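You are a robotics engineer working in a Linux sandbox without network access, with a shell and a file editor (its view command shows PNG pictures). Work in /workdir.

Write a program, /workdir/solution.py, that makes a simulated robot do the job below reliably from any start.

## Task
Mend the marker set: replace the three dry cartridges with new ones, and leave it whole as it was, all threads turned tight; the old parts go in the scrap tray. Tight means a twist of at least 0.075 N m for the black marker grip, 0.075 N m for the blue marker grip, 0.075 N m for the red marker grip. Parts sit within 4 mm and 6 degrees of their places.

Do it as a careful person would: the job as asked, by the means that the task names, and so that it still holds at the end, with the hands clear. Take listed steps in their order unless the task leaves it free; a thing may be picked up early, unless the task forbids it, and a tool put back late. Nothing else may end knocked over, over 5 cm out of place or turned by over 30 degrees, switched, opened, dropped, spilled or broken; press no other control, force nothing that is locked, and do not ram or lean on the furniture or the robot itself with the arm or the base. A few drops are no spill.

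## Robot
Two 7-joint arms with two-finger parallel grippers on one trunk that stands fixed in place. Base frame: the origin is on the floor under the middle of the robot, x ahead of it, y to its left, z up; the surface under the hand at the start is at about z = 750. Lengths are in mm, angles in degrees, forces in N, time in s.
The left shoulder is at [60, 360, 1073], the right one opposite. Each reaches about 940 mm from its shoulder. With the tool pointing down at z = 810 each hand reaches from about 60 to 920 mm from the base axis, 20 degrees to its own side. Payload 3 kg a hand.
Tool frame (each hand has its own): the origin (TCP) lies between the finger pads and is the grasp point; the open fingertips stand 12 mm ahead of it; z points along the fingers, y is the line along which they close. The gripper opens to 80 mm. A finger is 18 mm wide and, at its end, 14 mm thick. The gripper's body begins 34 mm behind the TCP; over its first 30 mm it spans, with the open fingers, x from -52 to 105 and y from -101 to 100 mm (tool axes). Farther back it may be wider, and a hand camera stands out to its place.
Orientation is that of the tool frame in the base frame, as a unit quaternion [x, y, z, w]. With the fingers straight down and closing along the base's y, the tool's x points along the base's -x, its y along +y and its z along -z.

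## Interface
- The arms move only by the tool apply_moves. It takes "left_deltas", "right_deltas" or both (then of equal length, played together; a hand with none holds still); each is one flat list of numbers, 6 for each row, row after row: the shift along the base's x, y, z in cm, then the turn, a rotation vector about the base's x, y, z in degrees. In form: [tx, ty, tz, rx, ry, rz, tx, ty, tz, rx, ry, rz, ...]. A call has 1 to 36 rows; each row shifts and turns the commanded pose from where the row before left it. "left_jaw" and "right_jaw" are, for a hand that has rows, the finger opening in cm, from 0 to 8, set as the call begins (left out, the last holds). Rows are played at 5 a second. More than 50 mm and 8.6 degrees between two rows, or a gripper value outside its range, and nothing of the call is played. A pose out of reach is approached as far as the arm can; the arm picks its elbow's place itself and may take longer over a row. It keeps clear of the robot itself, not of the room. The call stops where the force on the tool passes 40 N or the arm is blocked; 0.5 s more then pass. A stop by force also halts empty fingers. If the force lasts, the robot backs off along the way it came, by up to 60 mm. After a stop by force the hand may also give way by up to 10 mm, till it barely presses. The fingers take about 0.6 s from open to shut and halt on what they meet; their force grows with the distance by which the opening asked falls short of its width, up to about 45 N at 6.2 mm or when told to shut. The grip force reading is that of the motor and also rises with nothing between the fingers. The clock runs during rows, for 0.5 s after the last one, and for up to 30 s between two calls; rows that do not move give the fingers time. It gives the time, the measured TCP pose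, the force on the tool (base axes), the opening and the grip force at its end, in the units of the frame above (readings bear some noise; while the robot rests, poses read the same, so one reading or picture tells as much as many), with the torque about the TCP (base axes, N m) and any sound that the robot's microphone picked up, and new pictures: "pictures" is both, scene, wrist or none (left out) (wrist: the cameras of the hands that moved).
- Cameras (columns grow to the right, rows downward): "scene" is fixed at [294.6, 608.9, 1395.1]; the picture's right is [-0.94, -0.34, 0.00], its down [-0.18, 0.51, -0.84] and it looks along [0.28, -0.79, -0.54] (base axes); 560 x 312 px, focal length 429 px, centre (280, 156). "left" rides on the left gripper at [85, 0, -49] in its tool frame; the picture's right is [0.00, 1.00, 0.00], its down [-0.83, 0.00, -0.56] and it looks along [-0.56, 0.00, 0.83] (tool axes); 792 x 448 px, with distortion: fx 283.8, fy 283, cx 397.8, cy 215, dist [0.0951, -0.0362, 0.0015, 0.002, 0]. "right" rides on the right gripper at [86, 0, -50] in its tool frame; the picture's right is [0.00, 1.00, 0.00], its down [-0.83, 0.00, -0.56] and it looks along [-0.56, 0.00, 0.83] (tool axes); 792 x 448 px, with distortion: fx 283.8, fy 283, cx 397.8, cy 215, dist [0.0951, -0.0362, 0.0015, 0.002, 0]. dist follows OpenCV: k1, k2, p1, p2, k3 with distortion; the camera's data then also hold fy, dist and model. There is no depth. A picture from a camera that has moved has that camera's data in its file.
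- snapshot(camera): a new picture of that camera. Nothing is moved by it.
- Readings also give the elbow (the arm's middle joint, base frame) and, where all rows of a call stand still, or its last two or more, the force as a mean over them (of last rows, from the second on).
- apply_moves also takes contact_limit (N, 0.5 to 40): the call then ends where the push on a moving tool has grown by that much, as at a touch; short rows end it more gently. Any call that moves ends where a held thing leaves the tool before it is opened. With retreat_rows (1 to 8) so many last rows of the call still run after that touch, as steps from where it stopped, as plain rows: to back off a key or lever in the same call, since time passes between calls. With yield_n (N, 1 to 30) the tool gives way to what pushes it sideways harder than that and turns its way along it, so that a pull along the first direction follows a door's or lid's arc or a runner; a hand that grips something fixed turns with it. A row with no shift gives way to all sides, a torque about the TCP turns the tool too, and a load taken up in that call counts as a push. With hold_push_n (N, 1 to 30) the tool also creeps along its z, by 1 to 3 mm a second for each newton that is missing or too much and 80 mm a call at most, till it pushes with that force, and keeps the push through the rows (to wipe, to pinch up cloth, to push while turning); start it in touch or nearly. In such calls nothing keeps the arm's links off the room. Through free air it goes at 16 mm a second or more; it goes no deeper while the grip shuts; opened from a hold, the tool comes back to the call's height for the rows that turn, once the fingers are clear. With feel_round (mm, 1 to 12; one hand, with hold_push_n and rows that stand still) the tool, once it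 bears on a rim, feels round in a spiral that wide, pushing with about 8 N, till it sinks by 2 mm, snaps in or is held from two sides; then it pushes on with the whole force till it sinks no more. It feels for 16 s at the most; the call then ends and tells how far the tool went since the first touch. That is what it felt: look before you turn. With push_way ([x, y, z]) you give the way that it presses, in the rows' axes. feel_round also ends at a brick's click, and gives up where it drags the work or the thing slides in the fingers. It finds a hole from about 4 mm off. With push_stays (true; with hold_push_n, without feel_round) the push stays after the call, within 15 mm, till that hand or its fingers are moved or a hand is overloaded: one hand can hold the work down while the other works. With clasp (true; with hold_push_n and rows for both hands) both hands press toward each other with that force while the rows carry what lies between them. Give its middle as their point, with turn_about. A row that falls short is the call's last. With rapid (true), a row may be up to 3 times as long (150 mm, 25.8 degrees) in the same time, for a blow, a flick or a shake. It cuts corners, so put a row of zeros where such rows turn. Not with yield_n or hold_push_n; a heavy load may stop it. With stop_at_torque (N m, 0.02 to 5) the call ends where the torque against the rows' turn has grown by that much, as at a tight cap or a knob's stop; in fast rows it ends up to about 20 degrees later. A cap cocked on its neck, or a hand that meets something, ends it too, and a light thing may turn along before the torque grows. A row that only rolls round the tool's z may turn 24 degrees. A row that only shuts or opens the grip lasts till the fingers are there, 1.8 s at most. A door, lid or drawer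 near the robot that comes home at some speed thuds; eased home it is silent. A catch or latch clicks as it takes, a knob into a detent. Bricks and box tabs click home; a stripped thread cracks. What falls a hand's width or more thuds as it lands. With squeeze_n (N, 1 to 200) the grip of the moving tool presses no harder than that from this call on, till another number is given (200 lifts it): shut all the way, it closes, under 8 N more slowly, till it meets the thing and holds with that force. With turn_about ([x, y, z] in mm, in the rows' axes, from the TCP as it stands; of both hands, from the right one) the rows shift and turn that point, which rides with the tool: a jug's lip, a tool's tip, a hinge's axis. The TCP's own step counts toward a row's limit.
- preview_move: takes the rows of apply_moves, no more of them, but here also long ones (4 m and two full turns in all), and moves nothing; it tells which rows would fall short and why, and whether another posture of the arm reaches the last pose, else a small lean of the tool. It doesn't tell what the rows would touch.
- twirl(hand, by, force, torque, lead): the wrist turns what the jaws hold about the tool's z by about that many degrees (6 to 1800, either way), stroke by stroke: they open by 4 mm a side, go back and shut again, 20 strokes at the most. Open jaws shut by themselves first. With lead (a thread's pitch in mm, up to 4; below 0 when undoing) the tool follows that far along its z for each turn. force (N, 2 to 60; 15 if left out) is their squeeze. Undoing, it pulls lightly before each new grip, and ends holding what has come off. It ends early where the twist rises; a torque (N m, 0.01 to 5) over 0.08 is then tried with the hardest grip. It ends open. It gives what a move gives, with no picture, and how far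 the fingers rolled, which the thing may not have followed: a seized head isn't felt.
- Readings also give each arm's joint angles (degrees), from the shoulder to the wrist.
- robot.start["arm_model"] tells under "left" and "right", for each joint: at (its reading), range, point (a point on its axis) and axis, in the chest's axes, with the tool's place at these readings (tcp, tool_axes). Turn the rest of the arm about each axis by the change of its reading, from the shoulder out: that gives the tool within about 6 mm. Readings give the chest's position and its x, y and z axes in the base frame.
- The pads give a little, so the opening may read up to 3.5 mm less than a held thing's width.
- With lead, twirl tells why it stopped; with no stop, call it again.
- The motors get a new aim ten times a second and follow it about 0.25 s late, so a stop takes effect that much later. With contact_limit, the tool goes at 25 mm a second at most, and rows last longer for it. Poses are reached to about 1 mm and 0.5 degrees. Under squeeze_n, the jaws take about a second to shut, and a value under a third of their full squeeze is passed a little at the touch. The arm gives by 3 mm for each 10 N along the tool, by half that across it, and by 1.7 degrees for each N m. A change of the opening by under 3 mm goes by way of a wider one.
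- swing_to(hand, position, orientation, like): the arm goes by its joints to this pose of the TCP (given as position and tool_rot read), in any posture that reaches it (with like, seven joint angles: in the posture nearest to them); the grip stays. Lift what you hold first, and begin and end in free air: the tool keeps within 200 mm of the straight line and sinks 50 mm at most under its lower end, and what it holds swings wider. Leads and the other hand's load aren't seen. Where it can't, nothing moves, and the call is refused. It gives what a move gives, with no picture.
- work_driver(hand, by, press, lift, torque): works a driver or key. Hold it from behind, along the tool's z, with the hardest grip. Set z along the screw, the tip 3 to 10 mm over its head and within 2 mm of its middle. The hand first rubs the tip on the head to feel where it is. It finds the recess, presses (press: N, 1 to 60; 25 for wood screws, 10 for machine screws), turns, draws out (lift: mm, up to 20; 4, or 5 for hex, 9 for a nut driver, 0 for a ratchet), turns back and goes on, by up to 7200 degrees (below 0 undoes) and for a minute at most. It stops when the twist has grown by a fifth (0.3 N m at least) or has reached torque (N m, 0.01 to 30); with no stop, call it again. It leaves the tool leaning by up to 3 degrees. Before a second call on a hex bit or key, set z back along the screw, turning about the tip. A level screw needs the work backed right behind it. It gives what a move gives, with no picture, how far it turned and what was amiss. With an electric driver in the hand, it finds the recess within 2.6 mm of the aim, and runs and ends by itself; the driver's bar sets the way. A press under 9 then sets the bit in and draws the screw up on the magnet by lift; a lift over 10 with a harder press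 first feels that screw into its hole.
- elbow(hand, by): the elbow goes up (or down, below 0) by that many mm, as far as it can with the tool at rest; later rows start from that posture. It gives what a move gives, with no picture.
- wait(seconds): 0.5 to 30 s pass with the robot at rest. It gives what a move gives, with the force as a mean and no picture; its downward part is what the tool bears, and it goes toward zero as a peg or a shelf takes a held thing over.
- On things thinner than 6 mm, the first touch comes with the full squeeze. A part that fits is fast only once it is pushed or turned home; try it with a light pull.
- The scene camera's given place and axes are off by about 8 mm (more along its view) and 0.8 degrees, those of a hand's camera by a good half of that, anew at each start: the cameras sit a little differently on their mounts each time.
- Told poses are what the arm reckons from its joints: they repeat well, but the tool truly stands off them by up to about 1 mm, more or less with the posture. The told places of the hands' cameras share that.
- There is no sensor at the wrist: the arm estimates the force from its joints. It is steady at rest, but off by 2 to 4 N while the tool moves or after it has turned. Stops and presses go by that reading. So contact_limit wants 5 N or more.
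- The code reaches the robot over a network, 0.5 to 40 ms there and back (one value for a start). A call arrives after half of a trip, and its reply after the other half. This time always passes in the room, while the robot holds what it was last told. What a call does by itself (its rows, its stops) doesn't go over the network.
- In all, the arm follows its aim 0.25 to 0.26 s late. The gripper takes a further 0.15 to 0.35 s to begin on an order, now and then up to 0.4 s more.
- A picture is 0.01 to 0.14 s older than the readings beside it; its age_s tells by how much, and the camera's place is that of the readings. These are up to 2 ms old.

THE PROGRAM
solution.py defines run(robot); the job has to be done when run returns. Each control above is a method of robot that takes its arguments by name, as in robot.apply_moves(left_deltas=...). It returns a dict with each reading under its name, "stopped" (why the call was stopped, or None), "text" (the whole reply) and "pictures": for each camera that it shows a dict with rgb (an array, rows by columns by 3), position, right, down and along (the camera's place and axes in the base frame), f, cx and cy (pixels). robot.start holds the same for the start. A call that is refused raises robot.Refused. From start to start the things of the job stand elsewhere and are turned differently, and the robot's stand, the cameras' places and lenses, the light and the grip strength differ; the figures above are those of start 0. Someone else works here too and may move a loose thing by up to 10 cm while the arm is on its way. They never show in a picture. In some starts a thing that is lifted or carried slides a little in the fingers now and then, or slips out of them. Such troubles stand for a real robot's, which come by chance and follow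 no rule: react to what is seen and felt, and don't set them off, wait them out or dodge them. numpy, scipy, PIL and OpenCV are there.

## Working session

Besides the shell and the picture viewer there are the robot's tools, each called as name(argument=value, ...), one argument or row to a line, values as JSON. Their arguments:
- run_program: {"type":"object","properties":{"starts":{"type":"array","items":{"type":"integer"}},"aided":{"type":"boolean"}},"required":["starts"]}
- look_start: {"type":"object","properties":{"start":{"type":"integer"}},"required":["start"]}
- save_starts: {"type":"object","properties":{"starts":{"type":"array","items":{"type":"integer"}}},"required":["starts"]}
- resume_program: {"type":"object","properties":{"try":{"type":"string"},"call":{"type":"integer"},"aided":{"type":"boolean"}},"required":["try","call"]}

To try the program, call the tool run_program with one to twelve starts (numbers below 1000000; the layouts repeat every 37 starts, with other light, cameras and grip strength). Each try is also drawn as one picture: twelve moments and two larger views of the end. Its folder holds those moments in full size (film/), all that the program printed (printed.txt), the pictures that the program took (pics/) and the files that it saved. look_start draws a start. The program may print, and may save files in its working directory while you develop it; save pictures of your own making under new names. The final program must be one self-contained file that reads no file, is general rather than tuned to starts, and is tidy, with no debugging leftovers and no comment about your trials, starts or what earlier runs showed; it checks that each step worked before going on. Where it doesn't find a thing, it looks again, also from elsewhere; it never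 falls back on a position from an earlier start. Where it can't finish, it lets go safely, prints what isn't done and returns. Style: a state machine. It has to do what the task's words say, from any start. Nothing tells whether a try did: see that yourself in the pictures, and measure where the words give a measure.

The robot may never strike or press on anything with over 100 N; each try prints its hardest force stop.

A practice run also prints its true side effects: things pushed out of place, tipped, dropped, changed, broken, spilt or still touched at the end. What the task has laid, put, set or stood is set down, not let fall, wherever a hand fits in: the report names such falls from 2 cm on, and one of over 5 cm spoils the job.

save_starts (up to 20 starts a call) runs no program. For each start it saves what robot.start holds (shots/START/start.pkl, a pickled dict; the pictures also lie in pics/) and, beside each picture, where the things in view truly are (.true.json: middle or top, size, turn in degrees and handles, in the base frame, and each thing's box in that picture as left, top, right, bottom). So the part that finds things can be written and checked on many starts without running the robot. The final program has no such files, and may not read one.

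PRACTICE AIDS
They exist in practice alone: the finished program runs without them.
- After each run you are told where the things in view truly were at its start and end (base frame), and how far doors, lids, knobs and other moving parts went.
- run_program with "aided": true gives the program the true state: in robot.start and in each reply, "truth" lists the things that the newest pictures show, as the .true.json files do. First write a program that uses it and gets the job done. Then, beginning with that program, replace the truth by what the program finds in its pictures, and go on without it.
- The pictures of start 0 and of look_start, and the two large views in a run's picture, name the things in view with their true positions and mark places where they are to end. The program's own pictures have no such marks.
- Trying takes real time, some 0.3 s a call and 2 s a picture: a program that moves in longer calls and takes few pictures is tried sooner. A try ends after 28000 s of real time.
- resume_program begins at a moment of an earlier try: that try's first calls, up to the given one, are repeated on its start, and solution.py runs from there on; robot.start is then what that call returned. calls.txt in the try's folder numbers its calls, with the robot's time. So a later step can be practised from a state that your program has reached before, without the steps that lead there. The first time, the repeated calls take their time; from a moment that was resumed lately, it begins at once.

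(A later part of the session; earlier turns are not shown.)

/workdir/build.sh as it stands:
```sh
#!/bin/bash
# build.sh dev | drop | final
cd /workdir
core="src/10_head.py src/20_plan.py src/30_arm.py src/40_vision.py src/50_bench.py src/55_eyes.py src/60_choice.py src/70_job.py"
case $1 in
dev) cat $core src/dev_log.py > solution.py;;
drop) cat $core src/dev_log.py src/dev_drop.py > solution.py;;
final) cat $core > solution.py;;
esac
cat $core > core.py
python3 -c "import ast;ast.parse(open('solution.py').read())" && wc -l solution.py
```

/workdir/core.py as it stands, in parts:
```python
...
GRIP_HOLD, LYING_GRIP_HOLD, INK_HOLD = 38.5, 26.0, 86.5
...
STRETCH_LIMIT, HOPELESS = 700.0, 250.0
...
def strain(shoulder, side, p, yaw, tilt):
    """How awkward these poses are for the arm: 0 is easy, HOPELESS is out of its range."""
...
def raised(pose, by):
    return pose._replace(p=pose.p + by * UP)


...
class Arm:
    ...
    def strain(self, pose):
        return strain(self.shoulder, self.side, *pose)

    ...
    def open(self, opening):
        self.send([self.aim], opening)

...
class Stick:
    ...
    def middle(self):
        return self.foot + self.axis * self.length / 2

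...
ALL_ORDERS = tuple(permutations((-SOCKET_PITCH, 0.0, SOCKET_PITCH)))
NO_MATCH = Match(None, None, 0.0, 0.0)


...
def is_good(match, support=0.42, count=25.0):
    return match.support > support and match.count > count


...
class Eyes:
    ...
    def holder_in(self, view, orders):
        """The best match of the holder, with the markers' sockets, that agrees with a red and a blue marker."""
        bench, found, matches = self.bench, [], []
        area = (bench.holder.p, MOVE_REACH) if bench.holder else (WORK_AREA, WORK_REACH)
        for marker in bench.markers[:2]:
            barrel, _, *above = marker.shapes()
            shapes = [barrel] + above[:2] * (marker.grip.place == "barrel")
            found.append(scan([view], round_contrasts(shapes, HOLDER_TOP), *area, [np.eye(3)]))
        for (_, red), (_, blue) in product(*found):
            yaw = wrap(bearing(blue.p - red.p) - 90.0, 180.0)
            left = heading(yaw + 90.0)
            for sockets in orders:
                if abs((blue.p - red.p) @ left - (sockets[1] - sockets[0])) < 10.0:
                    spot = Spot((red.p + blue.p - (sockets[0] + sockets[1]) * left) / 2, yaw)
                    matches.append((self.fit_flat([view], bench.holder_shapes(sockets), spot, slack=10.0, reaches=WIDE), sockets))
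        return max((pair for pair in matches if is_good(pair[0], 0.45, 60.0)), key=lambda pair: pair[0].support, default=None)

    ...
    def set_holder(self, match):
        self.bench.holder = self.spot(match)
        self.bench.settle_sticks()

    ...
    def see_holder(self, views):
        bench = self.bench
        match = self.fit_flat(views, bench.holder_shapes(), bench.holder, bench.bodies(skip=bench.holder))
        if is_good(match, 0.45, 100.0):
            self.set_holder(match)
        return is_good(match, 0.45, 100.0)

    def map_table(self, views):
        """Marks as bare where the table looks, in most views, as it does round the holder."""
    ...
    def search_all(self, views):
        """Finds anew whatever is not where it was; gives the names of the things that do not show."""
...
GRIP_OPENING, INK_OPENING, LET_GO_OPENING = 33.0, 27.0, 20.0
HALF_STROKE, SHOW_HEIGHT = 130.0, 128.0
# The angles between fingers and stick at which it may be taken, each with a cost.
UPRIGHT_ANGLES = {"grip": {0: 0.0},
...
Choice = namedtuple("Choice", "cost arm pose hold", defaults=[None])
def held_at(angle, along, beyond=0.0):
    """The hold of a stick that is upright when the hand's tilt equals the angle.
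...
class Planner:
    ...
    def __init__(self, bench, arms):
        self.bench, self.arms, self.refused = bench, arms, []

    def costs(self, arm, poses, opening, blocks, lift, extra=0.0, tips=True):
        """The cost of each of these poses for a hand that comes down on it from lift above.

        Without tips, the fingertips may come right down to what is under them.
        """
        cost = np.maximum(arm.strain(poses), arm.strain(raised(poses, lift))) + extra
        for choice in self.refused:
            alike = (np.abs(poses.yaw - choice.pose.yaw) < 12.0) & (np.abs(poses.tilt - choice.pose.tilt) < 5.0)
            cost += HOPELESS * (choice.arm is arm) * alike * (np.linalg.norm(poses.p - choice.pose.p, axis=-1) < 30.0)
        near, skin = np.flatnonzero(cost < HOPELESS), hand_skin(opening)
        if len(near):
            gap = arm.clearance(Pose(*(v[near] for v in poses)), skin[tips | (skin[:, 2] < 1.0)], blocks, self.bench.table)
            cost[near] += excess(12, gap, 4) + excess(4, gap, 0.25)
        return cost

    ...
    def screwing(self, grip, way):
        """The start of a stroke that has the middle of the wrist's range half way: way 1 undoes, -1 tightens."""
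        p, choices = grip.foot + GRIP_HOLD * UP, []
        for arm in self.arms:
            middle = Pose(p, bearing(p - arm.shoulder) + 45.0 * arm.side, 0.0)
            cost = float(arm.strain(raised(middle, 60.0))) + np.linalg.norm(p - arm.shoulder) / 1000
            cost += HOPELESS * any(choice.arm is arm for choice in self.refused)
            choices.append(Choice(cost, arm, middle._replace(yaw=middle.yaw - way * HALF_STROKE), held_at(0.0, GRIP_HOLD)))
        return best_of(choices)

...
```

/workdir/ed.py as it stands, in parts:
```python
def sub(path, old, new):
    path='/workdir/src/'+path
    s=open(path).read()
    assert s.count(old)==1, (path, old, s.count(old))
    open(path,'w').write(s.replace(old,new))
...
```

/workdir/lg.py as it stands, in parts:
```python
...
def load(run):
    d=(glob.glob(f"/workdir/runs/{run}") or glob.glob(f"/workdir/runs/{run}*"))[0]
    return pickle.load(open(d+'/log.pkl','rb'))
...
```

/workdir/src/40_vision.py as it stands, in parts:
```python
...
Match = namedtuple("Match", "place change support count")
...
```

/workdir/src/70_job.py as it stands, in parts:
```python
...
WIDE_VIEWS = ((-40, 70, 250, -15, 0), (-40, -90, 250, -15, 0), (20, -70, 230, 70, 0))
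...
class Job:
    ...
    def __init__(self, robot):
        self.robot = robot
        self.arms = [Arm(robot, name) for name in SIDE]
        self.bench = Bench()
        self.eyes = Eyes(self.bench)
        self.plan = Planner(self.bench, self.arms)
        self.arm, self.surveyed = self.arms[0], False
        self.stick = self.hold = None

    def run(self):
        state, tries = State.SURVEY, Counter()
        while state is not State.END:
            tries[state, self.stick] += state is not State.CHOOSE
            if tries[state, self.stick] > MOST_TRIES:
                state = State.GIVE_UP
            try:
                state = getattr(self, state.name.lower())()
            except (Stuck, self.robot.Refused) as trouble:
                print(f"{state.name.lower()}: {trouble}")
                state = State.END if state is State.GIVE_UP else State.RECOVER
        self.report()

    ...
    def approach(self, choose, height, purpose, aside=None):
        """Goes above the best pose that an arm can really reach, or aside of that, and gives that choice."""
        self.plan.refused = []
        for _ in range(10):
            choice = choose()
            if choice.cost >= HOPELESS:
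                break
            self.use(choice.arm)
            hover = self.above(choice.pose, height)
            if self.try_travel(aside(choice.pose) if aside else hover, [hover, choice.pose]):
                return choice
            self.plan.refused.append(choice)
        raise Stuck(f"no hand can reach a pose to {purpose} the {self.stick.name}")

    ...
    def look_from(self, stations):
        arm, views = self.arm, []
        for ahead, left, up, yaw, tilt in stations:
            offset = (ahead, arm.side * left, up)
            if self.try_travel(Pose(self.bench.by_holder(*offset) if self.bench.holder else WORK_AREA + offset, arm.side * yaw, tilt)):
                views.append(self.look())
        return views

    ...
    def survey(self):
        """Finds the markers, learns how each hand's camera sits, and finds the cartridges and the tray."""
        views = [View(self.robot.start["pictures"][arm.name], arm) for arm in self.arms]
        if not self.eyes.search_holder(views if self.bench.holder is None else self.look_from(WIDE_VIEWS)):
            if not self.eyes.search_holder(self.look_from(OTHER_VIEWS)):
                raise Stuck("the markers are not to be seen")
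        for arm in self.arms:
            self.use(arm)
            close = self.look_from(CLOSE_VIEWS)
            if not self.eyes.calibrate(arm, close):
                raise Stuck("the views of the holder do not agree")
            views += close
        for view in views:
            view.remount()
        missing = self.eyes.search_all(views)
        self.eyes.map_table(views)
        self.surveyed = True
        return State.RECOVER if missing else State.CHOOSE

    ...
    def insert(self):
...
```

```bash
cd /workdir; cat t_sup.py; cat t_sup_show.py; cat t_survey.py; cat ed.py; ls; ls *.pkl; ls tries 2>/dev/null | tail -30
```

```text
"""replays the single holder fits of the normal path; prints support and error against the true holder place"""
from t_lost import *
import json
rows=[]
for run in sys.argv[2:]:
    L=load(run); arms=arms_of(L); S=pickle.load(open(glob.glob(f'runs/{run}')[0]+'/search.pkl','rb')); b=bench_of(S[0][1]); e=Eyes(b)
    F=pickle.load(open(glob.glob(f'runs/{run}')[0]+'/fits.pkl','rb'))
    for h in SIDE: arms[h].camera_error=S[0][3][h]
    order=['black','blue','red']
    for f in F:
        n=f[0]; tag=L[n][3]
        if f[2]!='holder' or f[3]!=1 or not re.search('dry:fetch|new:insert',tag): continue
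        col,kind=tag.split(':')[0].split('.'); after='find' in tag
        for m in b.markers:
            m.grip.place='hand'; m.loose=True; k=order.index(m.colour)-order.index(col)
            m.dry.place='hand' if kind=='new' or k<0 else 'barrel'
            m.new.place='barrel' if kind=='new' and (k<0 or k==0 and after) else 'hand'
        b.settle_sticks(); v=view_of(L[n][2],hand(L[n][1]),arms)
        if kind=='new' and not after:
            hd=next(g for g in F if g[0]==n and g[1]=='held'); s=next(x for x in b.sticks if x.name==hd[2])
            v.load=[Body(s.shapes,Place(v.tool.p+v.tool.axes@hd[7],leaning(v.tool.axes@hd[8])))]
        m=e.fit_flat([v],b.holder_shapes(),b.holder,[]); sock=b.markers[COLOURS.index(col)].socket
        seat=to_world(m.place,np.array([0,sock,0.]))[:2]
        wrong=[e.fit_flat([v],b.holder_shapes(),Spot(b.holder.p+d,b.holder.yaw),[]) for d in ((25,0,0),(-25,10,0),(10,35,0),(0,-58,0))]
        wrong=max([w.support for w in wrong if np.linalg.norm(w.place.p-m.place.p)>6 and w.count>60],default=0)
        rows.append((kind+('after' if after else ''),m.support,m.count,*(seat-b.by_holder(0.,sock)[:2]),wrong))
pickle.dump(rows,open(sys.argv[1],'wb'))
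import pickle,sys,numpy as np
np.set_printoptions(precision=2,suppress=True,linewidth=200)
R=sum((pickle.load(open(f,'rb')) for f in sys.argv[1:]),[])
for k in sorted({r[0] for r in R}):
    A=np.array([r[1:] for r in R if r[0]==k]); print(k,len(A),'low',np.sort(A[:,0])[:5],'count',np.sort(A[:,1])[:3],'rms',np.sqrt((A[:,2:4]**2).mean(0)),'max',np.abs(A[:,2:4]).max(0),'wrong',np.sort(A[:,4])[-5:])
from vt import *
runs=sys.argv[1:] or sorted(os.path.basename(d) for d in glob.glob('runs/014_*'))
def survey(L,verbose=True):
    arms=arms_of(L); F=views_of(L,arms,'^start$'); V=views_of(L,arms,'survey'); b=Bench(); e=Eyes(b); t0=time.time()
    assert e.search_holder(F); out=''
    for h in SIDE:
        if not e.calibrate(arms[h],[v for v in V if v.arm.name==h]): out+='CALFAIL'
    for v in F+V: v.remount()
    t1=time.time(); miss=e.search_all(F+V); t2=time.time(); e.map_table(F+V)
    if F[0].truth:
        out+=f"{(b.holder.p-at_height(first_truth(L,'blue marker barrel')['centre'],750.)).round(1)} tray {(b.tray.p-first_truth(L,'scrap tray')['centre'])[:2].round(1)} block {(b.ink_block.p-first_truth(L,'cartridge holder')['centre'])[:2].round(1)}"
        ink=sorted(truth(F[0],'ink cartridge'),key=lambda t:t['centre'][1])
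        for c,t in zip((2,0,1),ink): out+=f" {(b.markers[c].new.foot-t['centre'])[:2].round(1)}"
    out+=f" {miss} bare {b.bare_round(np.array([b.by_holder(-62,y) for y in (-120,-80,0,80,110)])).round()}"
    if verbose: print(out,f'{t1-t0:.0f}+{t2-t1:.0f}+{time.time()-t2:.0f}s')
    return arms,b,e
if __name__=='__main__':
    for run in runs:
        print(run[4:],end=' '); arms,b,e=survey(load(run))
        pickle.dump(dict(err={h:arms[h].camera_error for h in SIDE},table=b.table,holder=tuple(b.holder),tray=tuple(b.tray),block=tuple(b.ink_block),new=[m.new.foot for m in b.markers],map=tuple(b.table_map)),open(f'cal/{run}.pkl','wb'))
def sub(path, old, new):
    path='/workdir/src/'+path
    s=open(path).read()
    assert s.count(old)==1, (path, old, s.count(old))
    open(path,'w').write(s.replace(old,new))
H,P,A,V,B,Y,C,J,D='10_head.py 20_plan.py 30_arm.py 40_vision.py 50_bench.py 55_eyes.py 60_choice.py 70_job.py dev_log.py'.split()
aimerr.py
base.py
build.sh
cal
cam0.py
core.py
ed.py
fl.py
layouts.py
lg.py
mont.py
pics
pp.sh
runs
sh.py
shots
show.py
solution.py
solution_dev_015.py
solution_dev_016.py
solution_dev_019.py
solution_truth_014.py
src
src_014
src_016
src_019
start0
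t_aim.py
t_band.py
t_cal.py
t_flip.py
t_flip2.py
t_geo.py
t_held.py
t_held2.py
t_hook.py
t_insp.py
t_lost.py
t_map.py
t_ov.py
t_plan.py
t_relay.py
t_replay.py
t_search.py
t_show.py
t_sup.py
t_sup_show.py
t_survey.py
t_table.py
t_tray.py
t_x.py
tab.py
v
vt.pyls: cannot access '*.pkl': No such file or directory
```

```bash
cd /workdir; cat > /tmp/e1.py <<'E'
import sys; sys.path.insert(0,'/workdir')
from ed import *
sub(Y,"""        if is_good(match, 0.45, 100.0):
            self.set_holder(match)
        return is_good(match, 0.45, 100.0)
""","""        if is_good(match, *HOLDER_FIT):
            self.set_holder(match)
        return is_good(match, *HOLDER_FIT)
""")
sub(Y,"is_good(pair[0], 0.45, 60.0)","is_good(pair[0], *HOLDER_FIT)")
sub(Y,"NO_MATCH = Match(None, None, 0.0, 0.0)\n","NO_MATCH, HOLDER_FIT = Match(None, None, 0.0, 0.0), (0.45, 60.0)\n")
E
python3 /tmp/e1.py; ./build.sh dev; ls runs | tail -15; cat vt.py
```

```text
1845 solution.py
018_start46
018_start47
018_start48
019_start63
019_start74
019_start78
019_start79
019_start80
019_start81
019_start82
019_start83
019_start84
019_start85
019_start86
019_start87
"""vision test helpers"""
import sys,os,re,glob,time
from lg import *
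for f in ('10_head','20_plan','30_arm','40_vision','50_bench','55_eyes','60_choice'):
    if os.path.exists(f'/workdir/src/{f}.py'): exec(compile(open(f'/workdir/src/{f}.py').read(),f,'exec'))
np.set_printoptions(precision=2,suppress=True,linewidth=220)
class FakeRobot:
    def __init__(s,start): s.start=start
def arms_of(L):
    r=FakeRobot(L[0][2]); return {h:Arm(r,h) for h in SIDE}
def view_of(o,h,arms):
    arms[h].read(o); v=View(pic(o,h),arms[h]); v.raw=pic(o,h)['rgb']; v.truth=o.get('truth'); return v
def views_of(L,arms,pat):
    out=[]
    for name,k,o,tag,n in L:
        if o.get('pictures') and re.search(pat,tag or 'start'):
            for h in o['pictures']:
                if h!='scene':
                    v=view_of(o,h,arms); v.n=n; v.tag=tag; out.append(v)
    return out
def truth(v,name): return [t for t in v.truth if t['name']==name and 'centre' in t]
def draw(v,bodies,Z=3,box=None,G=0.7,others=(),mask=False,pad=14):
    E=[Edges(v,v.camera,b,[*others,*[c for c in bodies if c is not b]],3.0) for b in bodies]
    at=np.vstack([e.at for e in E]) if E else np.zeros((0,2))
    if box is None:
        lo=np.maximum(at.min(0)-pad,0).astype(int); hi=np.minimum(at.max(0)+pad,(792,448)).astype(int)
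    else: lo,hi=np.array(box[:2]),np.array(box[2:])
    im=v.raw[lo[1]:hi[1],lo[0]:hi[0],::-1]
    im=(255*(im/255.)**G).astype(np.uint8)
    if mask: im[np.isnan(v.rgb[lo[1]:hi[1],lo[0]:hi[0],0]),1]+=40
    im=cv2.resize(im,None,fx=Z,fy=Z,interpolation=cv2.INTER_CUBIC)
    for e in E:
        ok=(e.weight*(np.abs(e.offsets)<1.3)).max(1,initial=0)>0.5
        for p,k in zip(e.at,ok):
            q=((p-lo+0.5)*Z-0.5); cv2.circle(im,(int(round(q[0])),int(round(q[1]))),1,(0,255,0) if k else (0,255,255),-1 if Z>2 else 0)
    return cv2.rotate(im,cv2.ROTATE_180)
def sheet(ims,W=1600,name='v/a.png'):
    rows=[];cur=[];w=0
    for im in ims:
        im=im[:,:W]
        if w+im.shape[1]>W: rows.append(cur);cur=[];w=0
        cur.append(im);w+=im.shape[1]
    rows.append(cur); out=[]
    for r in rows:
        H=max(i.shape[0] for i in r); row=np.zeros((H,W,3),np.uint8); x=0
        for i in r: row[:i.shape[0],x:x+i.shape[1]]=i; x+=i.shape[1]
        out.append(row)
    cv2.imwrite(name,np.vstack(out))
def first_truth(L,name,n=0):
    for _,k,o,tag,i in L[n:]:
        for t in o.get('truth') or []:
            if t['name']==name and 'centre' in t: return t
```

```bash
cd /workdir; export OMP_NUM_THREADS=1; (python3 t_survey.py 019_start63 019_start74 019_start78 019_start79 019_start80 019_start81 > /tmp/s1.txt 2>&1 & python3 t_survey.py 019_start82 019_start83 019_start84 019_start85 019_start86 019_start87 > /tmp/s2.txt 2>&1; wait); cat /tmp/s1.txt /tmp/s2.txt; cat t_table.py
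```

```text
start63  ['scrap tray'] bare [36. 30. 33. 33. 23.] 10+8+0s
Traceback (most recent call last):
  File "/workdir/t_survey.py", line 20, in <module>
    pickle.dump(dict(err={h:arms[h].camera_error for h in SIDE},table=b.table,holder=tuple(b.holder),tray=tuple(b.tray),block=tuple(b.ink_block),new=[m.new.foot for m in b.markers],map=tuple(b.table_map)),open(f'cal/{run}.pkl','wb'))
                                                                                                          ~~~~~^^^^^^^^
TypeError: 'NoneType' object is not iterable
start82  ['scrap tray'] bare [33. 33. 33. 33. 23.] 11+8+0s
Traceback (most recent call last):
  File "/workdir/t_survey.py", line 20, in <module>
    pickle.dump(dict(err={h:arms[h].camera_error for h in SIDE},table=b.table,holder=tuple(b.holder),tray=tuple(b.tray),block=tuple(b.ink_block),new=[m.new.foot for m in b.markers],map=tuple(b.table_map)),open(f'cal/{run}.pkl','wb'))
                                                                                                          ~~~~~^^^^^^^^
TypeError: 'NoneType' object is not iterable
from vt import *
for run in sys.argv[1:]:
    L=load(run); arms=arms_of(L); F=views_of(L,arms,'^start$'); V=views_of(L,arms,'survey'); b=Bench(); e=Eyes(b)
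    e.search_holder(F); z=[]
    for h in SIDE:
        b.table=750.; b.holder=b.holder._replace(p=at_height(b.holder.p,750.))
        e.calibrate(arms[h],[v for v in V if v.arm.name==h]); z.append(b.table-750)
    print(run,np.round(z,1),round(np.mean(z),1),flush=True)
```

```bash
cd /workdir; export OMP_NUM_THREADS=1; sed -i 's/tray=tuple(b.tray)/tray=tuple(b.tray or ())/' t_survey.py; (python3 t_survey.py 019_start74 019_start78 019_start79 019_start80 019_start81 > /tmp/s1.txt 2>&1 & python3 t_survey.py 019_start83 019_start84 019_start85 019_start86 019_start87 > /tmp/s2.txt 2>&1; wait); cat /tmp/s1.txt /tmp/s2.txt; cat t_tray.py; cat lg.py; cat src/dev_log.py
```

```text
start74  [] bare [38. 31. 33. 33. 23.] 11+7+0s
start78  [] bare [36. 31. 33. 34. 24.] 11+10+0s
start79  [] bare [31. 27. 33. 33. 23.] 16+8+0s
start80  [] bare [37. 33. 33. 33. 24.] 11+7+0s
start81  [] bare [37. 33. 33. 33. 23.] 11+9+0s
start83  ['new red cartridge', 'new blue cartridge'] bare [36. 33. 33. 36. 24.] 11+110+0s
start84  [] bare [29. 33. 33. 36. 24.] 8+6+0s
start85  [] bare [36. 33. 33. 33. 23.] 10+6+0s
start86  [] bare [16. 33. 33. 36. 24.] 9+6+0s
start87  [] bare [36. 33. 32. 33. 23.] 9+6+0s
from t_replay import *
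import t_survey
for run in sys.argv[1:]:
    L=load(run); arms,b,e=t_survey.survey(L,False); out=f'{run} '
    m=e.fit_flat(views_of(L,arms,'survey|^start$'),BLOCK_SHAPES,b.ink_block,b.bodies(skip=b.ink_block)); out+=f'block {m.support:.2f} '
    for mk in b.markers: mk.grip.place='lost'
    for v in views_of(L,arms,'scrap/find'):
        s=b.markers[COLOURS.index(v.tag.split(':')[0])].dry; s.place='hand'; e.see_tray([v]); m=e.search_in_tray([v],s); ok=e.note(s,m,'tray')
        out+=f" {s.colour} {m.support:.2f}"
        if ok and v.truth: out+=f" {tnear(v,s)[0][:2].round(1)}"
        elif ok: out+=f" {s.middle[:2].round()}"
    print(out)
import pickle,glob,sys,cv2,numpy as np
def load(run):
    d=(glob.glob(f"/workdir/runs/{run}") or glob.glob(f"/workdir/runs/{run}*"))[0]
    return pickle.load(open(d+'/log.pkl','rb'))
def pic(o,h):
    p=dict(o['pictures'][h]); p['rgb']=cv2.imdecode(p['rgb'],1); return p
def hand(k): return 'left' if 'left_deltas' in k else 'right'
if __name__=='__main__':
    L=load(sys.argv[1]); a,b=int(sys.argv[2]),int(sys.argv[3]); h='right'
    for name,k,o,tag,n in L[a:b+1]:
        if name=='preview_move': continue
        if name=='apply_moves': h=hand(k)
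        r=np.array(k.get(h+'_deltas',[0]*6)).reshape(-1,6)
        opt={x.replace(h+'_',''):v for x,v in k.items() if 'deltas' not in x}
        print(n,tag.replace('g/',''),f"t={o['t']}",h[0],len(r),(r.sum(0)*[10,10,10,1,1,1]).round(1).tolist(),opt,o[h+'_position'],'F',o[h+'_wrist_force'],'M',o[h+'_moment'],'w',o[h+'_grip_width'],o[h+'_grip_force'],'j7',o[h+'_joint angles'][6],'STOP' if o['stopped'] else '')


import pickle as _pickle, time as _time, traceback as _tb, sys as _sys
np.set_printoptions(precision=1, suppress=True, linewidth=200)


class _Rec:
    def __init__(self, robot):
        self._r, self.start, self.Refused, self.log, self.n = robot, robot.start, robot.Refused, [], 0
        self.t, self.seen = 0, {}
        self.log.append(("start", {}, self._pack(robot.start), "", 0))

    def _pack(self, o):
        o = dict(o)
        if o.get("pictures"):
            o["pictures"] = {k: dict(p, rgb=cv2.imencode(".png", p["rgb"])[1]) for k, p in o["pictures"].items()}
        return o

    def _apply(self, **k):
        return self._r.apply_moves(**k)

    def __getattr__(self, name):
        def call(**k):
            t0 = _time.time()
            o = (self._apply if name == "apply_moves" else getattr(self._r, name))(**k)
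            o["real"] = _time.time() - t0
            self.n += 1
            f, tags = _sys._getframe(1), []
            while f is not None:
                if isinstance(f.f_locals.get("self"), Job):
                    tags.append(f.f_code.co_name)
                    job = f.f_locals["self"]
                f = f.f_back
            tag = "/".join(t for t in tags[::-1] if t not in ("run", "g"))
            if tags and job.stick is not None:
                tag = job.stick.marker.colour + "." + job.stick.kind + ":" + tag
            self.log.append((name, k, self._pack(o), tag, self.n))
            self.t = o.get("t", self.t)
            if o.get("pictures"):
                for th in o.get("truth") or []:
                    if th["name"] in ("scrap tray", "refill holder", "cartridge holder"):
                        was, key = self.seen.setdefault(th["name"], th), "centre" if "centre" in th else "top"
                        if key in was and np.linalg.norm(np.subtract(was[key], th[key])) > 3.5:
                            print(f"  #{self.n} {tag} MOVED {th['name']} {was[key]} {was['yaw']} -> {th[key]} {th['yaw']}")
                            self.seen[th["name"]] = th
            extra = [l for l in o["text"].split("\n") if not l.startswith(("left", "right", "chest", "t:", "stopped", "every row", "stops so far"))]
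            if name == "preview_move":
                if "every row" not in o["text"]:
                    print("P", end="")
            elif name != "elbow" and (o.get("stopped") or extra) and not any(w in str(o.get("stopped")) for w in ("changed by as much", "rose to the torque")):
                h = k.get("hand") or ("left" if "left_deltas" in k else "right")
                st = str(o.get("stopped") or "").replace("the force on the tool changed by as much as was asked; the commanded pose now lies on the row's line, as far along as the tool got", "TOUCH")
                print(f"  #{self.n} t={o.get('t')} {tag} {st[:90]} {extra or ''} p={o.get(h + '_position')} w={o.get(h + '_grip_width')}")
            return o
        return call


_JOB = []
_init = Job.__init__


def _new_init(self, robot):
    _JOB[:] = [self]
    _init(self, robot)


Job.__init__ = _new_init
_search_all = Eyes.search_all


def _sa(self, views):
    import copy
    arms = _JOB[0].arms
    _SEARCH.append((_REC[0].n, copy.deepcopy(self.bench), [v.n for v in views], {a.name: a.camera_error for a in arms}))
    lost = [s for s in self.bench.sticks if s.place == "lost"]
    out = _search_all(self, views)
    if _JOB[0].surveyed:
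        for s in lost:
            print(f"[found {s.name} {s.place} mid {np.round(s.middle) if s.foot is not None else None} axis {np.round(s.axis, 2).tolist()}]", end=" ")
    return out


_SEARCH = []
Eyes.search_all = _sa
_vinit = View.__init__


def _vi(self, picture, arm):
    _vinit(self, picture, arm)
    self.n = (_REC[0].n, arm.name)


View.__init__ = _vi
_run = run
_REC = []
for _s in State:
    if hasattr(Job, _s.name.lower()) and _s.name != "CHOOSE":
        def _wrap(f, name):
            def g(self):
                print(f"{name[:4]}.{self.stick.marker.colour[:3] + self.stick.kind[0] if self.stick else ''}#{_REC[0].n}", end=" ")
                return f(self)
            g.__name__ = f.__name__
            return g
        setattr(Job, _s.name.lower(), _wrap(getattr(Job, _s.name.lower()), _s.name))


_LOW = {}


def _watch(name):
    f = getattr(Eyes, name)
    def g(self, *a, **k):
        m = f(self, *a, **k)
        what = next((x.name for x in a if isinstance(x, Stick)), None) or {id(TRAY_SHAPES): "tray", id(BLOCK_SHAPES): "block"}.get(id(a[1]), "holder")
        _FITS.append((_REC[0].n, name, what, len(a[0]) if isinstance(a[0], list) else 1, round(m.support, 2), round(m.count), np.round(m.change, 1), m.place.p, m.place.axes[:, 2]))
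        return m
    setattr(Eyes, name, g)


_FITS = []
for _n in ("fit_flat", "fit_stick"):
    _watch(_n)
_see_held = Eyes.see_held


def _sh(self, view, stick, hold):
    new = _see_held(self, view, stick, hold)
    d = (new.foot - hold.foot) @ tool_axes(0.0, angle_of(hold)).T
    _FITS.append((_REC[0].n, "held", stick.name, 1, 0, 0, np.round(d, 1), new.foot, new.axis))
    if np.linalg.norm(d) > 3.2 or new is hold:
        print(f"[held {stick.name} #{_REC[0].n} {np.round(d, 1)} turn {angle_of(new) - angle_of(hold):.1f}]", end=" ")
    return new


Eyes.see_held = _sh


def run(robot):
    rec = _Rec(robot)
    _REC[:] = [rec]
    t0 = _time.time()
    try:
        _run(rec)
    except Exception:
        print(_tb.format_exc()[-900:])
        try:
            rec.apply_moves(right_deltas=[0] * 12, left_deltas=[0] * 12, pictures="both")
        except Exception as e:
            print(e)
    print(f"calls {rec.n} robot time {rec.t} real {_time.time() - t0:.0f} cpu {_time.process_time():.0f}")
    _pickle.dump(rec.log, open("log.pkl", "wb"))
    _pickle.dump(_FITS, open("fits.pkl", "wb"))
    def plain(b):
        tup = lambda v: None if v is None else tuple(v)
        return dict(table=b.table, holder=tup(b.holder), tray=tup(b.tray), ink_block=tup(b.ink_block), table_map=tup(b.table_map),
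                    markers=[(m.socket, m.loose) for m in b.markers], sticks=[(s.place, s.foot, s.axis) for s in b.sticks])
    _pickle.dump([(n, plain(b), v, c) for n, b, v, c in _SEARCH], open("search.pkl", "wb"))
```

```bash
cd /workdir; for s in 63 82 83; do echo == $s; ls runs/019_start$s | head -20; head -c 900 runs/019_start$s/printed.txt; echo; done
```

```text
== 63
calls.txt
film
film.png
fits.pkl
log.pkl
pics
printed.txt
search.pkl
solution.py
SURV.#0 RECO.#31 UNSC.blag#42 PARK.blag#66 UNSC.blug#77 PARK.blug#104 UNSC.redg#115 PARK.redg#138 FETC.blad#149 SCRA.blad#157 FETC.blud#168 SCRA.blud#176 FETC.redd#187 SCRA.redd#195 FETC.blan#206 INSE.blan#217 FETC.blun#226 INSE.blun#234 FETC.redn#243 INSE.redn#251 FETC.blag#260 FIT.blag#268 TIGH.blag#277 FETC.blug#305 FIT.blug#315 TIGH.blug#324 FETC.redg#352 FIT.redg#359 TIGH.redg#368 INSP.#396 red marker: mended
blue marker: mended
black marker: mended
calls 407 robot time 691.7 real 1103 cpu 56

== 82
calls.txt
film
film.png
fits.pkl
log.pkl
pics
printed.txt
search.pkl
solution.py
SURV.#0 RECO.#30 UNSC.blag#42 PARK.blag#66 UNSC.blug#77 PARK.blug#101 UNSC.redg#112 PARK.redg#138 FETC.blad#149 SCRA.blad#157 FETC.blud#168 SCRA.blud#176 FETC.redd#187 SCRA.redd#195 FETC.blan#206 INSE.blan#217 FETC.blun#226 INSE.blun#234 FETC.redn#243 INSE.redn#251 FETC.blag#260 FIT.blag#268 TIGH.blag#277 FETC.blug#305 FIT.blug#315 TIGH.blug#324 FETC.redg#354 FIT.redg#361 TIGH.redg#370 INSP.#400 red marker: mended
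blue marker: mended
black marker: mended
calls 411 robot time 728.1 real 1067 cpu 61

== 83
calls.txt
film
film.png
fits.pkl
log.pkl
pics
printed.txt
search.pkl
solution.py
SURV.#0 RECO.#31 [found new red cartridge block mid [822.  62. 801.] axis [0.0, 0.0, 1.0]] [found new blue cartridge block mid [798.  98. 801.] axis [0.0, 0.0, 1.0]] UNSC.blag#42 PARK.blag#66 UNSC.blug#77 PARK.blug#104 UNSC.redg#115 PARK.redg#138 FETC.blad#149 SCRA.blad#157 FETC.blud#168 SCRA.blud#176 FETC.redd#187 SCRA.redd#195 FETC.blan#206 INSE.blan#217 FETC.blun#226 INSE.blun#234 FETC.redn#243 INSE.redn#251 FETC.blag#260 FIT.blag#268 TIGH.blag#277 FETC.blug#305 FIT.blug#316 TIGH.blug#325 FETC.redg#353 FIT.redg#360 TIGH.redg#369 INSP.#397 red marker: mended
blue marker: mended
black marker: mended
calls 408 robot time 720.8 real 1338 cpu 209
```

```bash
cd /workdir; cat > t_dbg.py <<'E'
from vt import *
import pickle
for run in sys.argv[1:]:
    F=pickle.load(open(f'runs/{run}/fits.pkl','rb'))
    print(run)
    for f in F:
        if f[0]<=45 and f[2] in('tray','block') and f[4]>0.25: print('  ',f[:6],f[7].round(1))
        if f[0]<=45 and 'new' in f[2] and f[4]>0.3 and f[8][2]>0.9: print('  ',f[:6],f[7].round(1))
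E
python3 t_dbg.py 019_start63 019_start82 019_start83 | awk '!s[$0]++' | head -120
```

```text
019_start63
   (31, 'fit_flat', 'tray', 10, 0.61, 507) [ 812.9 -173.4  750.3]
   (31, 'fit_flat', 'tray', 10, 0.6, 507) [ 813.  -173.4  750.4]
   (31, 'fit_flat', 'tray', 10, 0.33, 491) [ 813.6 -174.1  750.4]
   (31, 'fit_flat', 'tray', 10, 0.29, 500) [ 812.8 -176.9  749.9]
   (31, 'fit_flat', 'tray', 10, 0.29, 545) [ 799.7 -185.4  750.7]
   (31, 'fit_flat', 'tray', 10, 0.26, 562) [ 799.8 -165.1  750.4]
   (31, 'fit_flat', 'tray', 10, 0.6, 507) [ 813.  -173.4  750.3]
   (31, 'fit_flat', 'tray', 10, 0.5, 499) [ 813.9 -174.8  750.3]
   (31, 'fit_flat', 'tray', 10, 0.48, 507) [ 813.3 -174.7  750.3]
   (31, 'fit_flat', 'tray', 10, 0.28, 545) [ 798.6 -185.   751. ]
   (31, 'fit_flat', 'tray', 10, 0.26, 559) [ 799.2 -164.9  750.5]
   (31, 'fit_flat', 'tray', 10, 0.6, 507) [ 812.9 -173.4  750.3]
   (31, 'fit_flat', 'tray', 10, 0.6, 509) [ 813.  -173.5  750.3]
   (31, 'fit_flat', 'tray', 10, 0.6, 508) [ 812.9 -173.5  750.3]
   (31, 'fit_flat', 'tray', 10, 0.28, 545) [ 798.3 -184.8  751. ]
   (31, 'fit_flat', 'tray', 10, 0.26, 565) [ 799.2 -165.   750.5]
   (31, 'fit_flat', 'block', 10, 0.47, 524) [817.1  99.8 751.5]
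   (31, 'fit_flat', 'block', 10, 0.46, 500) [816.1  99.3 751.7]
   (31, 'fit_flat', 'block', 10, 0.43, 532) [815.8  99.9 751.9]
   (31, 'fit_flat', 'block', 10, 0.3, 496) [809.   96.3 751.3]
   (31, 'fit_flat', 'block', 10, 0.5, 517) [817.8  99.9 751.3]
   (31, 'fit_flat', 'block', 10, 0.51, 516) [817.7  99.9 751.3]
   (31, 'fit_flat', 'block', 10, 0.36, 503) [813.9  98.4 751.5]
   (31, 'fit_flat', 'block', 10, 0.51, 517) [817.7  99.9 751.3]
   (31, 'fit_flat', 'block', 10, 0.51, 516) [817.6  99.9 751.4]
   (31, 'fit_stick', 'new red cartridge', 10, 0.7, 319) [803.8  96.8 755.2]
   (31, 'fit_stick', 'new red cartridge', 10, 0.71, 319) [804.   96.8 755.1]
   (31, 'fit_stick', 'new blue cartridge', 10, 0.63, 265) [794.3 138.8 755.9]
   (31, 'fit_stick', 'new blue cartridge', 10, 0.64, 264) [794.7 139.1 755.8]
   (31, 'fit_stick', 'new black cartridge', 10, 0.55, 215) [812.3  55.1 755.8]
   (31, 'fit_stick', 'new black cartridge', 10, 0.45, 82) [796.5 138.8 755. ]
   (31, 'fit_stick', 'new black cartridge', 10, 0.51, 204) [803.9  96.7 755.2]
   (42, 'fit_flat', 'tray', 3, 0.96, 240) [ 811.2 -175.8  750.8]
   (42, 'fit_flat', 'tray', 3, 0.96, 240) [ 811.3 -176.1  750.6]
   (42, 'fit_flat', 'tray', 3, 0.35, 93) [962.2 266.8 750. ]
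   (42, 'fit_flat', 'tray', 3, 0.95, 240) [ 811.2 -175.9  750.8]
   (42, 'fit_flat', 'tray', 3, 0.35, 93) [963.  266.8 749.9]
   (42, 'fit_flat', 'tray', 3, 0.35, 93) [963.2 266.8 749.8]
   (42, 'fit_flat', 'block', 3, 0.72, 208) [818.3  99.9 750.2]
   (42, 'fit_stick', 'new red cartridge', 3, 0.75, 140) [804.7  97.  755. ]
   (42, 'fit_flat', 'block', 3, 0.71, 208) [818.3  99.9 750.2]
   (42, 'fit_stick', 'new blue cartridge', 3, 0.73, 148) [795.6 139.3 755.4]
   (42, 'fit_stick', 'new black cartridge', 3, 0.89, 102) [813.4  54.9 755.5]
019_start82
   (30, 'fit_flat', 'tray', 10, 0.59, 522) [ 790.2 -107.3  750.6]
   (30, 'fit_flat', 'tray', 10, 0.36, 531) [805.5 -99.8 751.2]
   (30, 'fit_flat', 'tray', 10, 0.56, 520) [ 790.9 -107.8  750.2]
   (30, 'fit_flat', 'tray', 10, 0.59, 520) [ 790.1 -107.2  750.7]
   (30, 'fit_flat', 'tray', 10, 0.59, 522) [ 790.3 -107.3  750.6]
   (30, 'fit_flat', 'tray', 10, 0.36, 530) [805.8 -99.8 751. ]
   (30, 'fit_flat', 'tray', 10, 0.53, 513) [ 791.  -108.1  750.1]
   (30, 'fit_flat', 'tray', 10, 0.32, 520) [ 794.7 -110.7  749.8]
   (30, 'fit_flat', 'tray', 10, 0.36, 530) [805.9 -99.8 751. ]
   (30, 'fit_flat', 'tray', 10, 0.6, 522) [ 790.3 -107.3  750.6]
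   (30, 'fit_flat', 'tray', 10, 0.6, 525) [ 791.2 -107.7  751.3]
   (30, 'fit_flat', 'block', 10, 0.38, 536) [790.1 116.1 749.3]
   (30, 'fit_flat', 'block', 10, 0.37, 537) [790.9 116.6 748.6]
   (30, 'fit_flat', 'block', 10, 0.32, 533) [788.7 114.9 750.6]
   (30, 'fit_flat', 'block', 10, 0.39, 535) [790.1 116.1 749.2]
   (30, 'fit_flat', 'block', 10, 0.33, 527) [787.9 114.2 750.6]
   (30, 'fit_flat', 'block', 10, 0.39, 536) [790.1 116.3 749. ]
   (30, 'fit_flat', 'block', 10, 0.39, 533) [790.1 116.2 749. ]
   (30, 'fit_flat', 'block', 10, 0.4, 536) [790.  116.1 749.2]
   (30, 'fit_flat', 'block', 10, 0.37, 532) [789.7 115.1 750.9]
   (30, 'fit_flat', 'block', 10, 0.39, 534) [790.1 116.2 749.1]
   (30, 'fit_flat', 'block', 10, 0.4, 536) [790.  116.1 749.3]
   (30, 'fit_stick', 'new red cartridge', 10, 0.62, 302) [775.8 110.5 754.1]
   (30, 'fit_stick', 'new red cartridge', 10, 0.58, 314) [775.6 110.3 754.2]
   (30, 'fit_stick', 'new red cartridge', 10, 0.62, 309) [776.  110.5 754. ]
   (30, 'fit_stick', 'new blue cartridge', 10, 0.51, 320) [758.2 149.1 754.7]
   (30, 'fit_stick', 'new blue cartridge', 10, 0.5, 320) [758.6 149.2 754.7]
   (30, 'fit_stick', 'new black cartridge', 10, 0.55, 198) [792.9  70.8 754.5]
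   (30, 'fit_stick', 'new black cartridge', 10, 0.45, 118) [763.6 149.3 754.8]
   (30, 'fit_stick', 'new black cartridge', 10, 0.35, 181) [775.7 110.7 754. ]
   (42, 'fit_flat', 'tray', 3, 0.96, 236) [ 792.6 -108.9  750.8]
   (42, 'fit_flat', 'tray', 3, 0.44, 241) [785.8 -93.  749.9]
   (42, 'fit_flat', 'tray', 3, 0.95, 235) [ 792.9 -109.1  750.5]
   (42, 'fit_flat', 'tray', 3, 0.32, 105) [908.8 320.8 749.7]
   (42, 'fit_flat', 'tray', 3, 0.95, 236) [ 792.7 -109.   750.7]
   (42, 'fit_flat', 'tray', 3, 0.43, 241) [785.3 -92.9 750.2]
   (42, 'fit_flat', 'tray', 3, 0.26, 233) [ 795.5 -117.5  749.6]
   (42, 'fit_flat', 'tray', 3, 0.32, 104) [909.8 320.9 749.4]
   (42, 'fit_flat', 'tray', 3, 0.33, 233) [ 796.4 -117.3  749.5]
   (42, 'fit_flat', 'tray', 3, 0.32, 104) [910.2 320.9 749.3]
   (42, 'fit_flat', 'block', 3, 0.77, 211) [792.2 115.  750.4]
   (42, 'fit_flat', 'block', 3, 0.78, 211) [792.2 115.  750.3]
   (42, 'fit_stick', 'new red cartridge', 3, 0.82, 148) [779.  109.4 754.9]
   (42, 'fit_flat', 'block', 3, 0.78, 212) [792.3 115.  750.3]
   (42, 'fit_stick', 'new blue cartridge', 3, 0.82, 140) [761.9 149.1 755.2]
   (42, 'fit_flat', 'block', 3, 0.78, 213) [792.3 115.  750.3]
   (42, 'fit_stick', 'new black cartridge', 3, 0.7, 95) [796.3  69.4 754.9]
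019_start83
   (31, 'fit_flat', 'tray', 10, 0.77, 341) [ 780.5 -171.7  749.3]
   (31, 'fit_flat', 'tray', 10, 0.76, 342) [ 780.5 -171.8  749.3]
   (31, 'fit_flat', 'tray', 10, 0.27, 122) [1076.3   40.9  748.3]
   (31, 'fit_flat', 'tray', 10, 0.42, 257) [997.4  44.9 749.7]
   (31, 'fit_flat', 'tray', 10, 0.29, 129) [1069.2   41.1  749.1]
   (31, 'fit_flat', 'tray', 10, 0.76, 342) [ 780.5 -171.7  749.3]
   (31, 'fit_flat', 'tray', 10, 0.3, 129) [1073.1   40.9  748.7]
   (31, 'fit_flat', 'tray', 10, 0.43, 257) [998.2  45.1 749.1]
   (31, 'fit_flat', 'tray', 10, 0.33, 266) [989.8  35.8 749.3]
   (31, 'fit_flat', 'tray', 10, 0.36, 129) [1069.2   41.1  749.1]
   (31, 'fit_flat', 'tray', 10, 0.3, 129) [1071.5   41.   748.9]
   (31, 'fit_flat', 'tray', 10, 0.43, 257) [998.2  45.2 749.1]
   (31, 'fit_flat', 'tray', 10, 0.29, 266) [990.8  36.9 748.7]
   (31, 'fit_flat', 'tray', 10, 0.38, 130) [1069.2   41.9  749. ]
   (31, 'fit_flat', 'block', 10, 0.5, 397) [830.9  73.  750.1]
   (31, 'fit_flat', 'block', 10, 0.49, 397) [830.9  73.  750.1]
   (31, 'fit_flat', 'block', 10, 0.52, 400) [829.5  72.  751.4]
   (31, 'fit_flat', 'block', 10, 0.49, 397) [830.9  73.  750. ]
   (31, 'fit_flat', 'block', 10, 0.26, 407) [835.1  73.3 748.9]
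   (31, 'fit_flat', 'block', 10, 0.49, 396) [830.9  73.  750.1]
   (31, 'fit_stick', 'new red cartridge', 10, 0.42, 276) [817.   63.1 755.1]
   (31, 'fit_stick', 'new red cartridge', 10, 0.5, 266) [821.1  66.4 753.8]
   (31, 'fit_stick', 'new red cartridge', 10, 0.38, 389) [817.   63.1 780. ]
   (31, 'fit_stick', 'new red cartridge', 10, 0.32, 396) [815.6  63.1 779. ]
   (31, 'fit_stick', 'new red cartridge', 10, 0.37, 385) [819.2  65.  778.6]
   (31, 'fit_stick', 'new blue cartridge', 10, 0.39, 280) [794.2  97.7 755.1]
   (31, 'fit_stick', 'new blue cartridge', 10, 0.4, 278) [798.1  97.7 754. ]
```

```bash
cd /workdir; cat > /tmp/e2.py <<'E'
import sys; sys.path.insert(0,'/workdir')
from ed import *
sub(C,"""        self.bench, self.arms, self.refused = bench, arms, []

""","""        self.bench, self.arms, self.refused, self.failed = bench, arms, [], []

    def wariness(self, arm, poses):
        \"\"\"The cost of being like a pose that the arm cannot reach, or in which a step has gone wrong.\"\"\"
        cost = 0.0
        for choices, penalty in ((self.refused, HOPELESS), (self.failed, RETRY_COST)):
            for pose in (choice.pose for choice in choices if choice.arm is arm):
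                alike = (np.abs(poses.yaw - pose.yaw) < 12.0) & (np.abs(poses.tilt - pose.tilt) < 5.0)
                cost += penalty * alike * (np.linalg.norm(poses.p - pose.p, axis=-1) < 30.0)
        return cost

""")
sub(C,"""        cost = np.maximum(arm.strain(poses), arm.strain(raised(poses, lift))) + extra
        for choice in self.refused:
            alike = (np.abs(poses.yaw - choice.pose.yaw) < 12.0) & (np.abs(poses.tilt - choice.pose.tilt) < 5.0)
            cost += HOPELESS * (choice.arm is arm) * alike * (np.linalg.norm(poses.p - choice.pose.p, axis=-1) < 30.0)
""","""        cost = np.maximum(arm.strain(poses), arm.strain(raised(poses, lift))) + self.wariness(arm, poses) + extra
""")
sub(C,"""            cost = float(arm.strain(raised(middle, 60.0))) + np.linalg.norm(p - arm.shoulder) / 1000
            cost += HOPELESS * any(choice.arm is arm for choice in self.refused)
            choices.append(Choice(cost, arm, middle._replace(yaw=middle.yaw - way * HALF_STROKE), held_at(0.0, GRIP_HOLD)))
""","""            start = middle._replace(yaw=middle.yaw - way * HALF_STROKE)
            cost = arm.strain(raised(middle, 60.0)) + self.wariness(arm, start) + np.linalg.norm(p - arm.shoulder) / 1000
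            choices.append(Choice(cost, arm, start, held_at(0.0, GRIP_HOLD)))
""")
sub(C,"HALF_STROKE, SHOW_HEIGHT = 130.0, 128.0\n","HALF_STROKE, SHOW_HEIGHT, RETRY_COST = 130.0, 128.0, 3.0\n")
sub(J,"""        self.stick = self.hold = None

""","""        self.stick = self.hold = self.choice = None

""")
sub(J,"""            try:
                state = getattr(self, state.name.lower())()
            except (Stuck, self.robot.Refused) as trouble:
                print(f"{state.name.lower()}: {trouble}")
""","""            try:
                self.choice = None
                state = getattr(self, state.name.lower())()
            except (Stuck, self.robot.Refused) as trouble:
                print(f"{state.name.lower()}: {trouble}")
                if self.choice:
                    self.plan.failed.append(self.choice)
""")
sub(J,"""[hover, choice.pose]):
                return choice
""","""[hover, choice.pose]):
                self.choice = choice
                return choice
""")
sub(J,"""        missing = self.eyes.search_all(views)
        self.eyes.map_table(views)
""","""        wide = self.look_from(WIDE_VIEWS)
        missing = self.eyes.search_all(wide)
        self.eyes.map_table(views + wide)
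""")
E
python3 /tmp/e2.py; ./build.sh dev; cat t_replay.py | head -40; cat t_insp.py; cat layouts.py
```

```text
1856 solution.py
from vt import *
from collections import defaultdict
def setup(run):
    L=load(run); arms=arms_of(L); c=pickle.load(open(f'cal/{run}.pkl','rb')); b=Bench(); e=Eyes(b)
    for h in SIDE: arms[h].camera_error=c['err'][h]
    b.table=c['table']; b.holder=Spot(*c['holder']); b.tray=Spot(*c['tray']); b.ink_block=Spot(*c['block'])
    for i,m in enumerate(b.markers): m.socket=(i-1)*58.; m.new.foot=c['new'][i]
    b.settle_sticks(); return L,arms,b,e
def tnear(v,s):
    name={"grip":f"{s.colour} marker grip","dry":"dry cartridge","new":"ink cartridge"}[s.kind]
    mid=s.foot+s.axis*(30.5 if s.kind=='grip' else 47.5); ts=truth(v,name)
    if not ts: return np.full(3,np.nan),None
    t=min(ts,key=lambda t:np.linalg.norm(t['centre']-mid)); d=mid-t['centre']
    return (d if np.linalg.norm(d)<25 else np.full(3,np.nan)),t
def put(s,m): s.foot,s.axis=m.place.p,m.place.axes[:,2]
def replay(run,R,hook=None):
    L,arms,b,e=setup(run); angle=0; last=None
    for name,k,o,tag,n in L:
        tag=tag.replace('g/','').replace(':g',':')
        if ':' not in tag: continue
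        col,st=tag.split(':'); mk=b.markers[COLOURS.index(col)]; kc='K' if col=='black' else 'C'
        if name=='apply_moves' and 'squeeze_n' in k and 'take' in st:
            a=arms[hand(k)]; a.read(o); angle=a.pose.tilt
        if not o.get('pictures') or st=='withdraw': continue
        v=view_of(o,hand(k),arms); v.n=n; v.tag=tag; v.run=run
        def rec(key,m,d): 
            R[key].append((m.support,m.count,*d,run,n))
            if hook: hook(key,v,m,b,mk)
        def holder(key):
            m=e.see_holder([v]); t=truth(v,f'{col} marker barrel'); rec('holder@'+key,m,(b.by_holder(0,mk.socket)-at_height(t[0]['centre'],b.table-m.change[2])) if t else np.full(3,np.nan))
        def stick(key,s):
            m=e.fit_stick([v],s,s.body().place); old=s.foot,s.axis; put(s,m); d,t=tnear(v,s); rec(key+kc,m,d)
            if m.support<.3: s.foot,s.axis=old
        def held(key,s):
            s.place='hand'; h=held_at(s,angle); m=e.held_match(v,s,h); put(s,m); d,t=tnear(v,s); d=d@turned(v.arm.pose.yaw)
            rec(key+kc,m,d); R[key+kc+'_tip'].append((m.support,m.count,*((to_local(v.tool,s.foot)-h.foot)@tool_axes(0,angle).T),run,n)); return m
        if st=='unscrew/take/find': holder('unscrew'); stick('grip_on',mk.grip)
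        elif st=='park': held('held_grip',mk.grip)
        elif st=='park/find':
            s=mk.grip; s.place='table'; s.foot=at_height(truth(v,f'{col} marker grip')[0]['centre'],b.table); s.axis=UP; stick('grip_table',s)
from t_lost import *
for run in sys.argv[1:]:
  L=load(run); arms=arms_of(L); S=pickle.load(open(glob.glob(f'runs/{run}')[0]+'/search.pkl','rb'))
  for n,d,vs,cam in S[1:]:
    b=bench_of(d); e=Eyes(b)
    todo=[s for s in b.sticks if s.place=='tray' or s.place=='barrel' and (s.kind=='grip' or s.kind=='new' and s.marker.grip.place!='barrel')]
    if not todo or len(vs)!=3: continue
    for h in SIDE: arms[h].camera_error=cam[h]
    views=[view_of(L[i][2],h,arms) for i,h in vs]; rec={}; note=e.note
    def spy(s,m,p): rec[s.name]=f'{m.support:.2f}/{m.count:.0f}'; return note(s,m,p)
    e.note=spy; e.see_holder(views)
    t=[s for s in todo if s.place=='tray']
    for s in t[:1]+[s for s in todo if s not in t]: e.see_stick(views,s)
    print(run[-7:],n,' '.join(f'{s.marker.colour[:3]}.{s.kind[0]} {rec.get(s.name)}' for s in todo),flush=True)
import json,pickle,numpy as np
def layout(s):
    T={}
    for c in ['left','right','scene']:
        for t in json.load(open(f'/workdir/shots/{s}/pics/000_{c}.true.json'))['things']:
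            p=t.get('centre') or t.get('top')
            T.setdefault(t['name'],{})[tuple(p[:2])]=t['yaw']
    b=np.array(list(T['blue marker barrel'])[0]+(750.,))
    ink=sorted(T['ink cartridge'],key=lambda p:p[1])
    tray=list(T['scrap tray'].items())[0]
    return dict(blue=b,ink={c:np.array(p+(755.,)) for c,p in zip(('black','red','blue'),ink)},ink_yaw=list(T['ink cartridge'].values())[0],tray=np.array(tray[0]+(750.,)),tray_yaw=tray[1])
```

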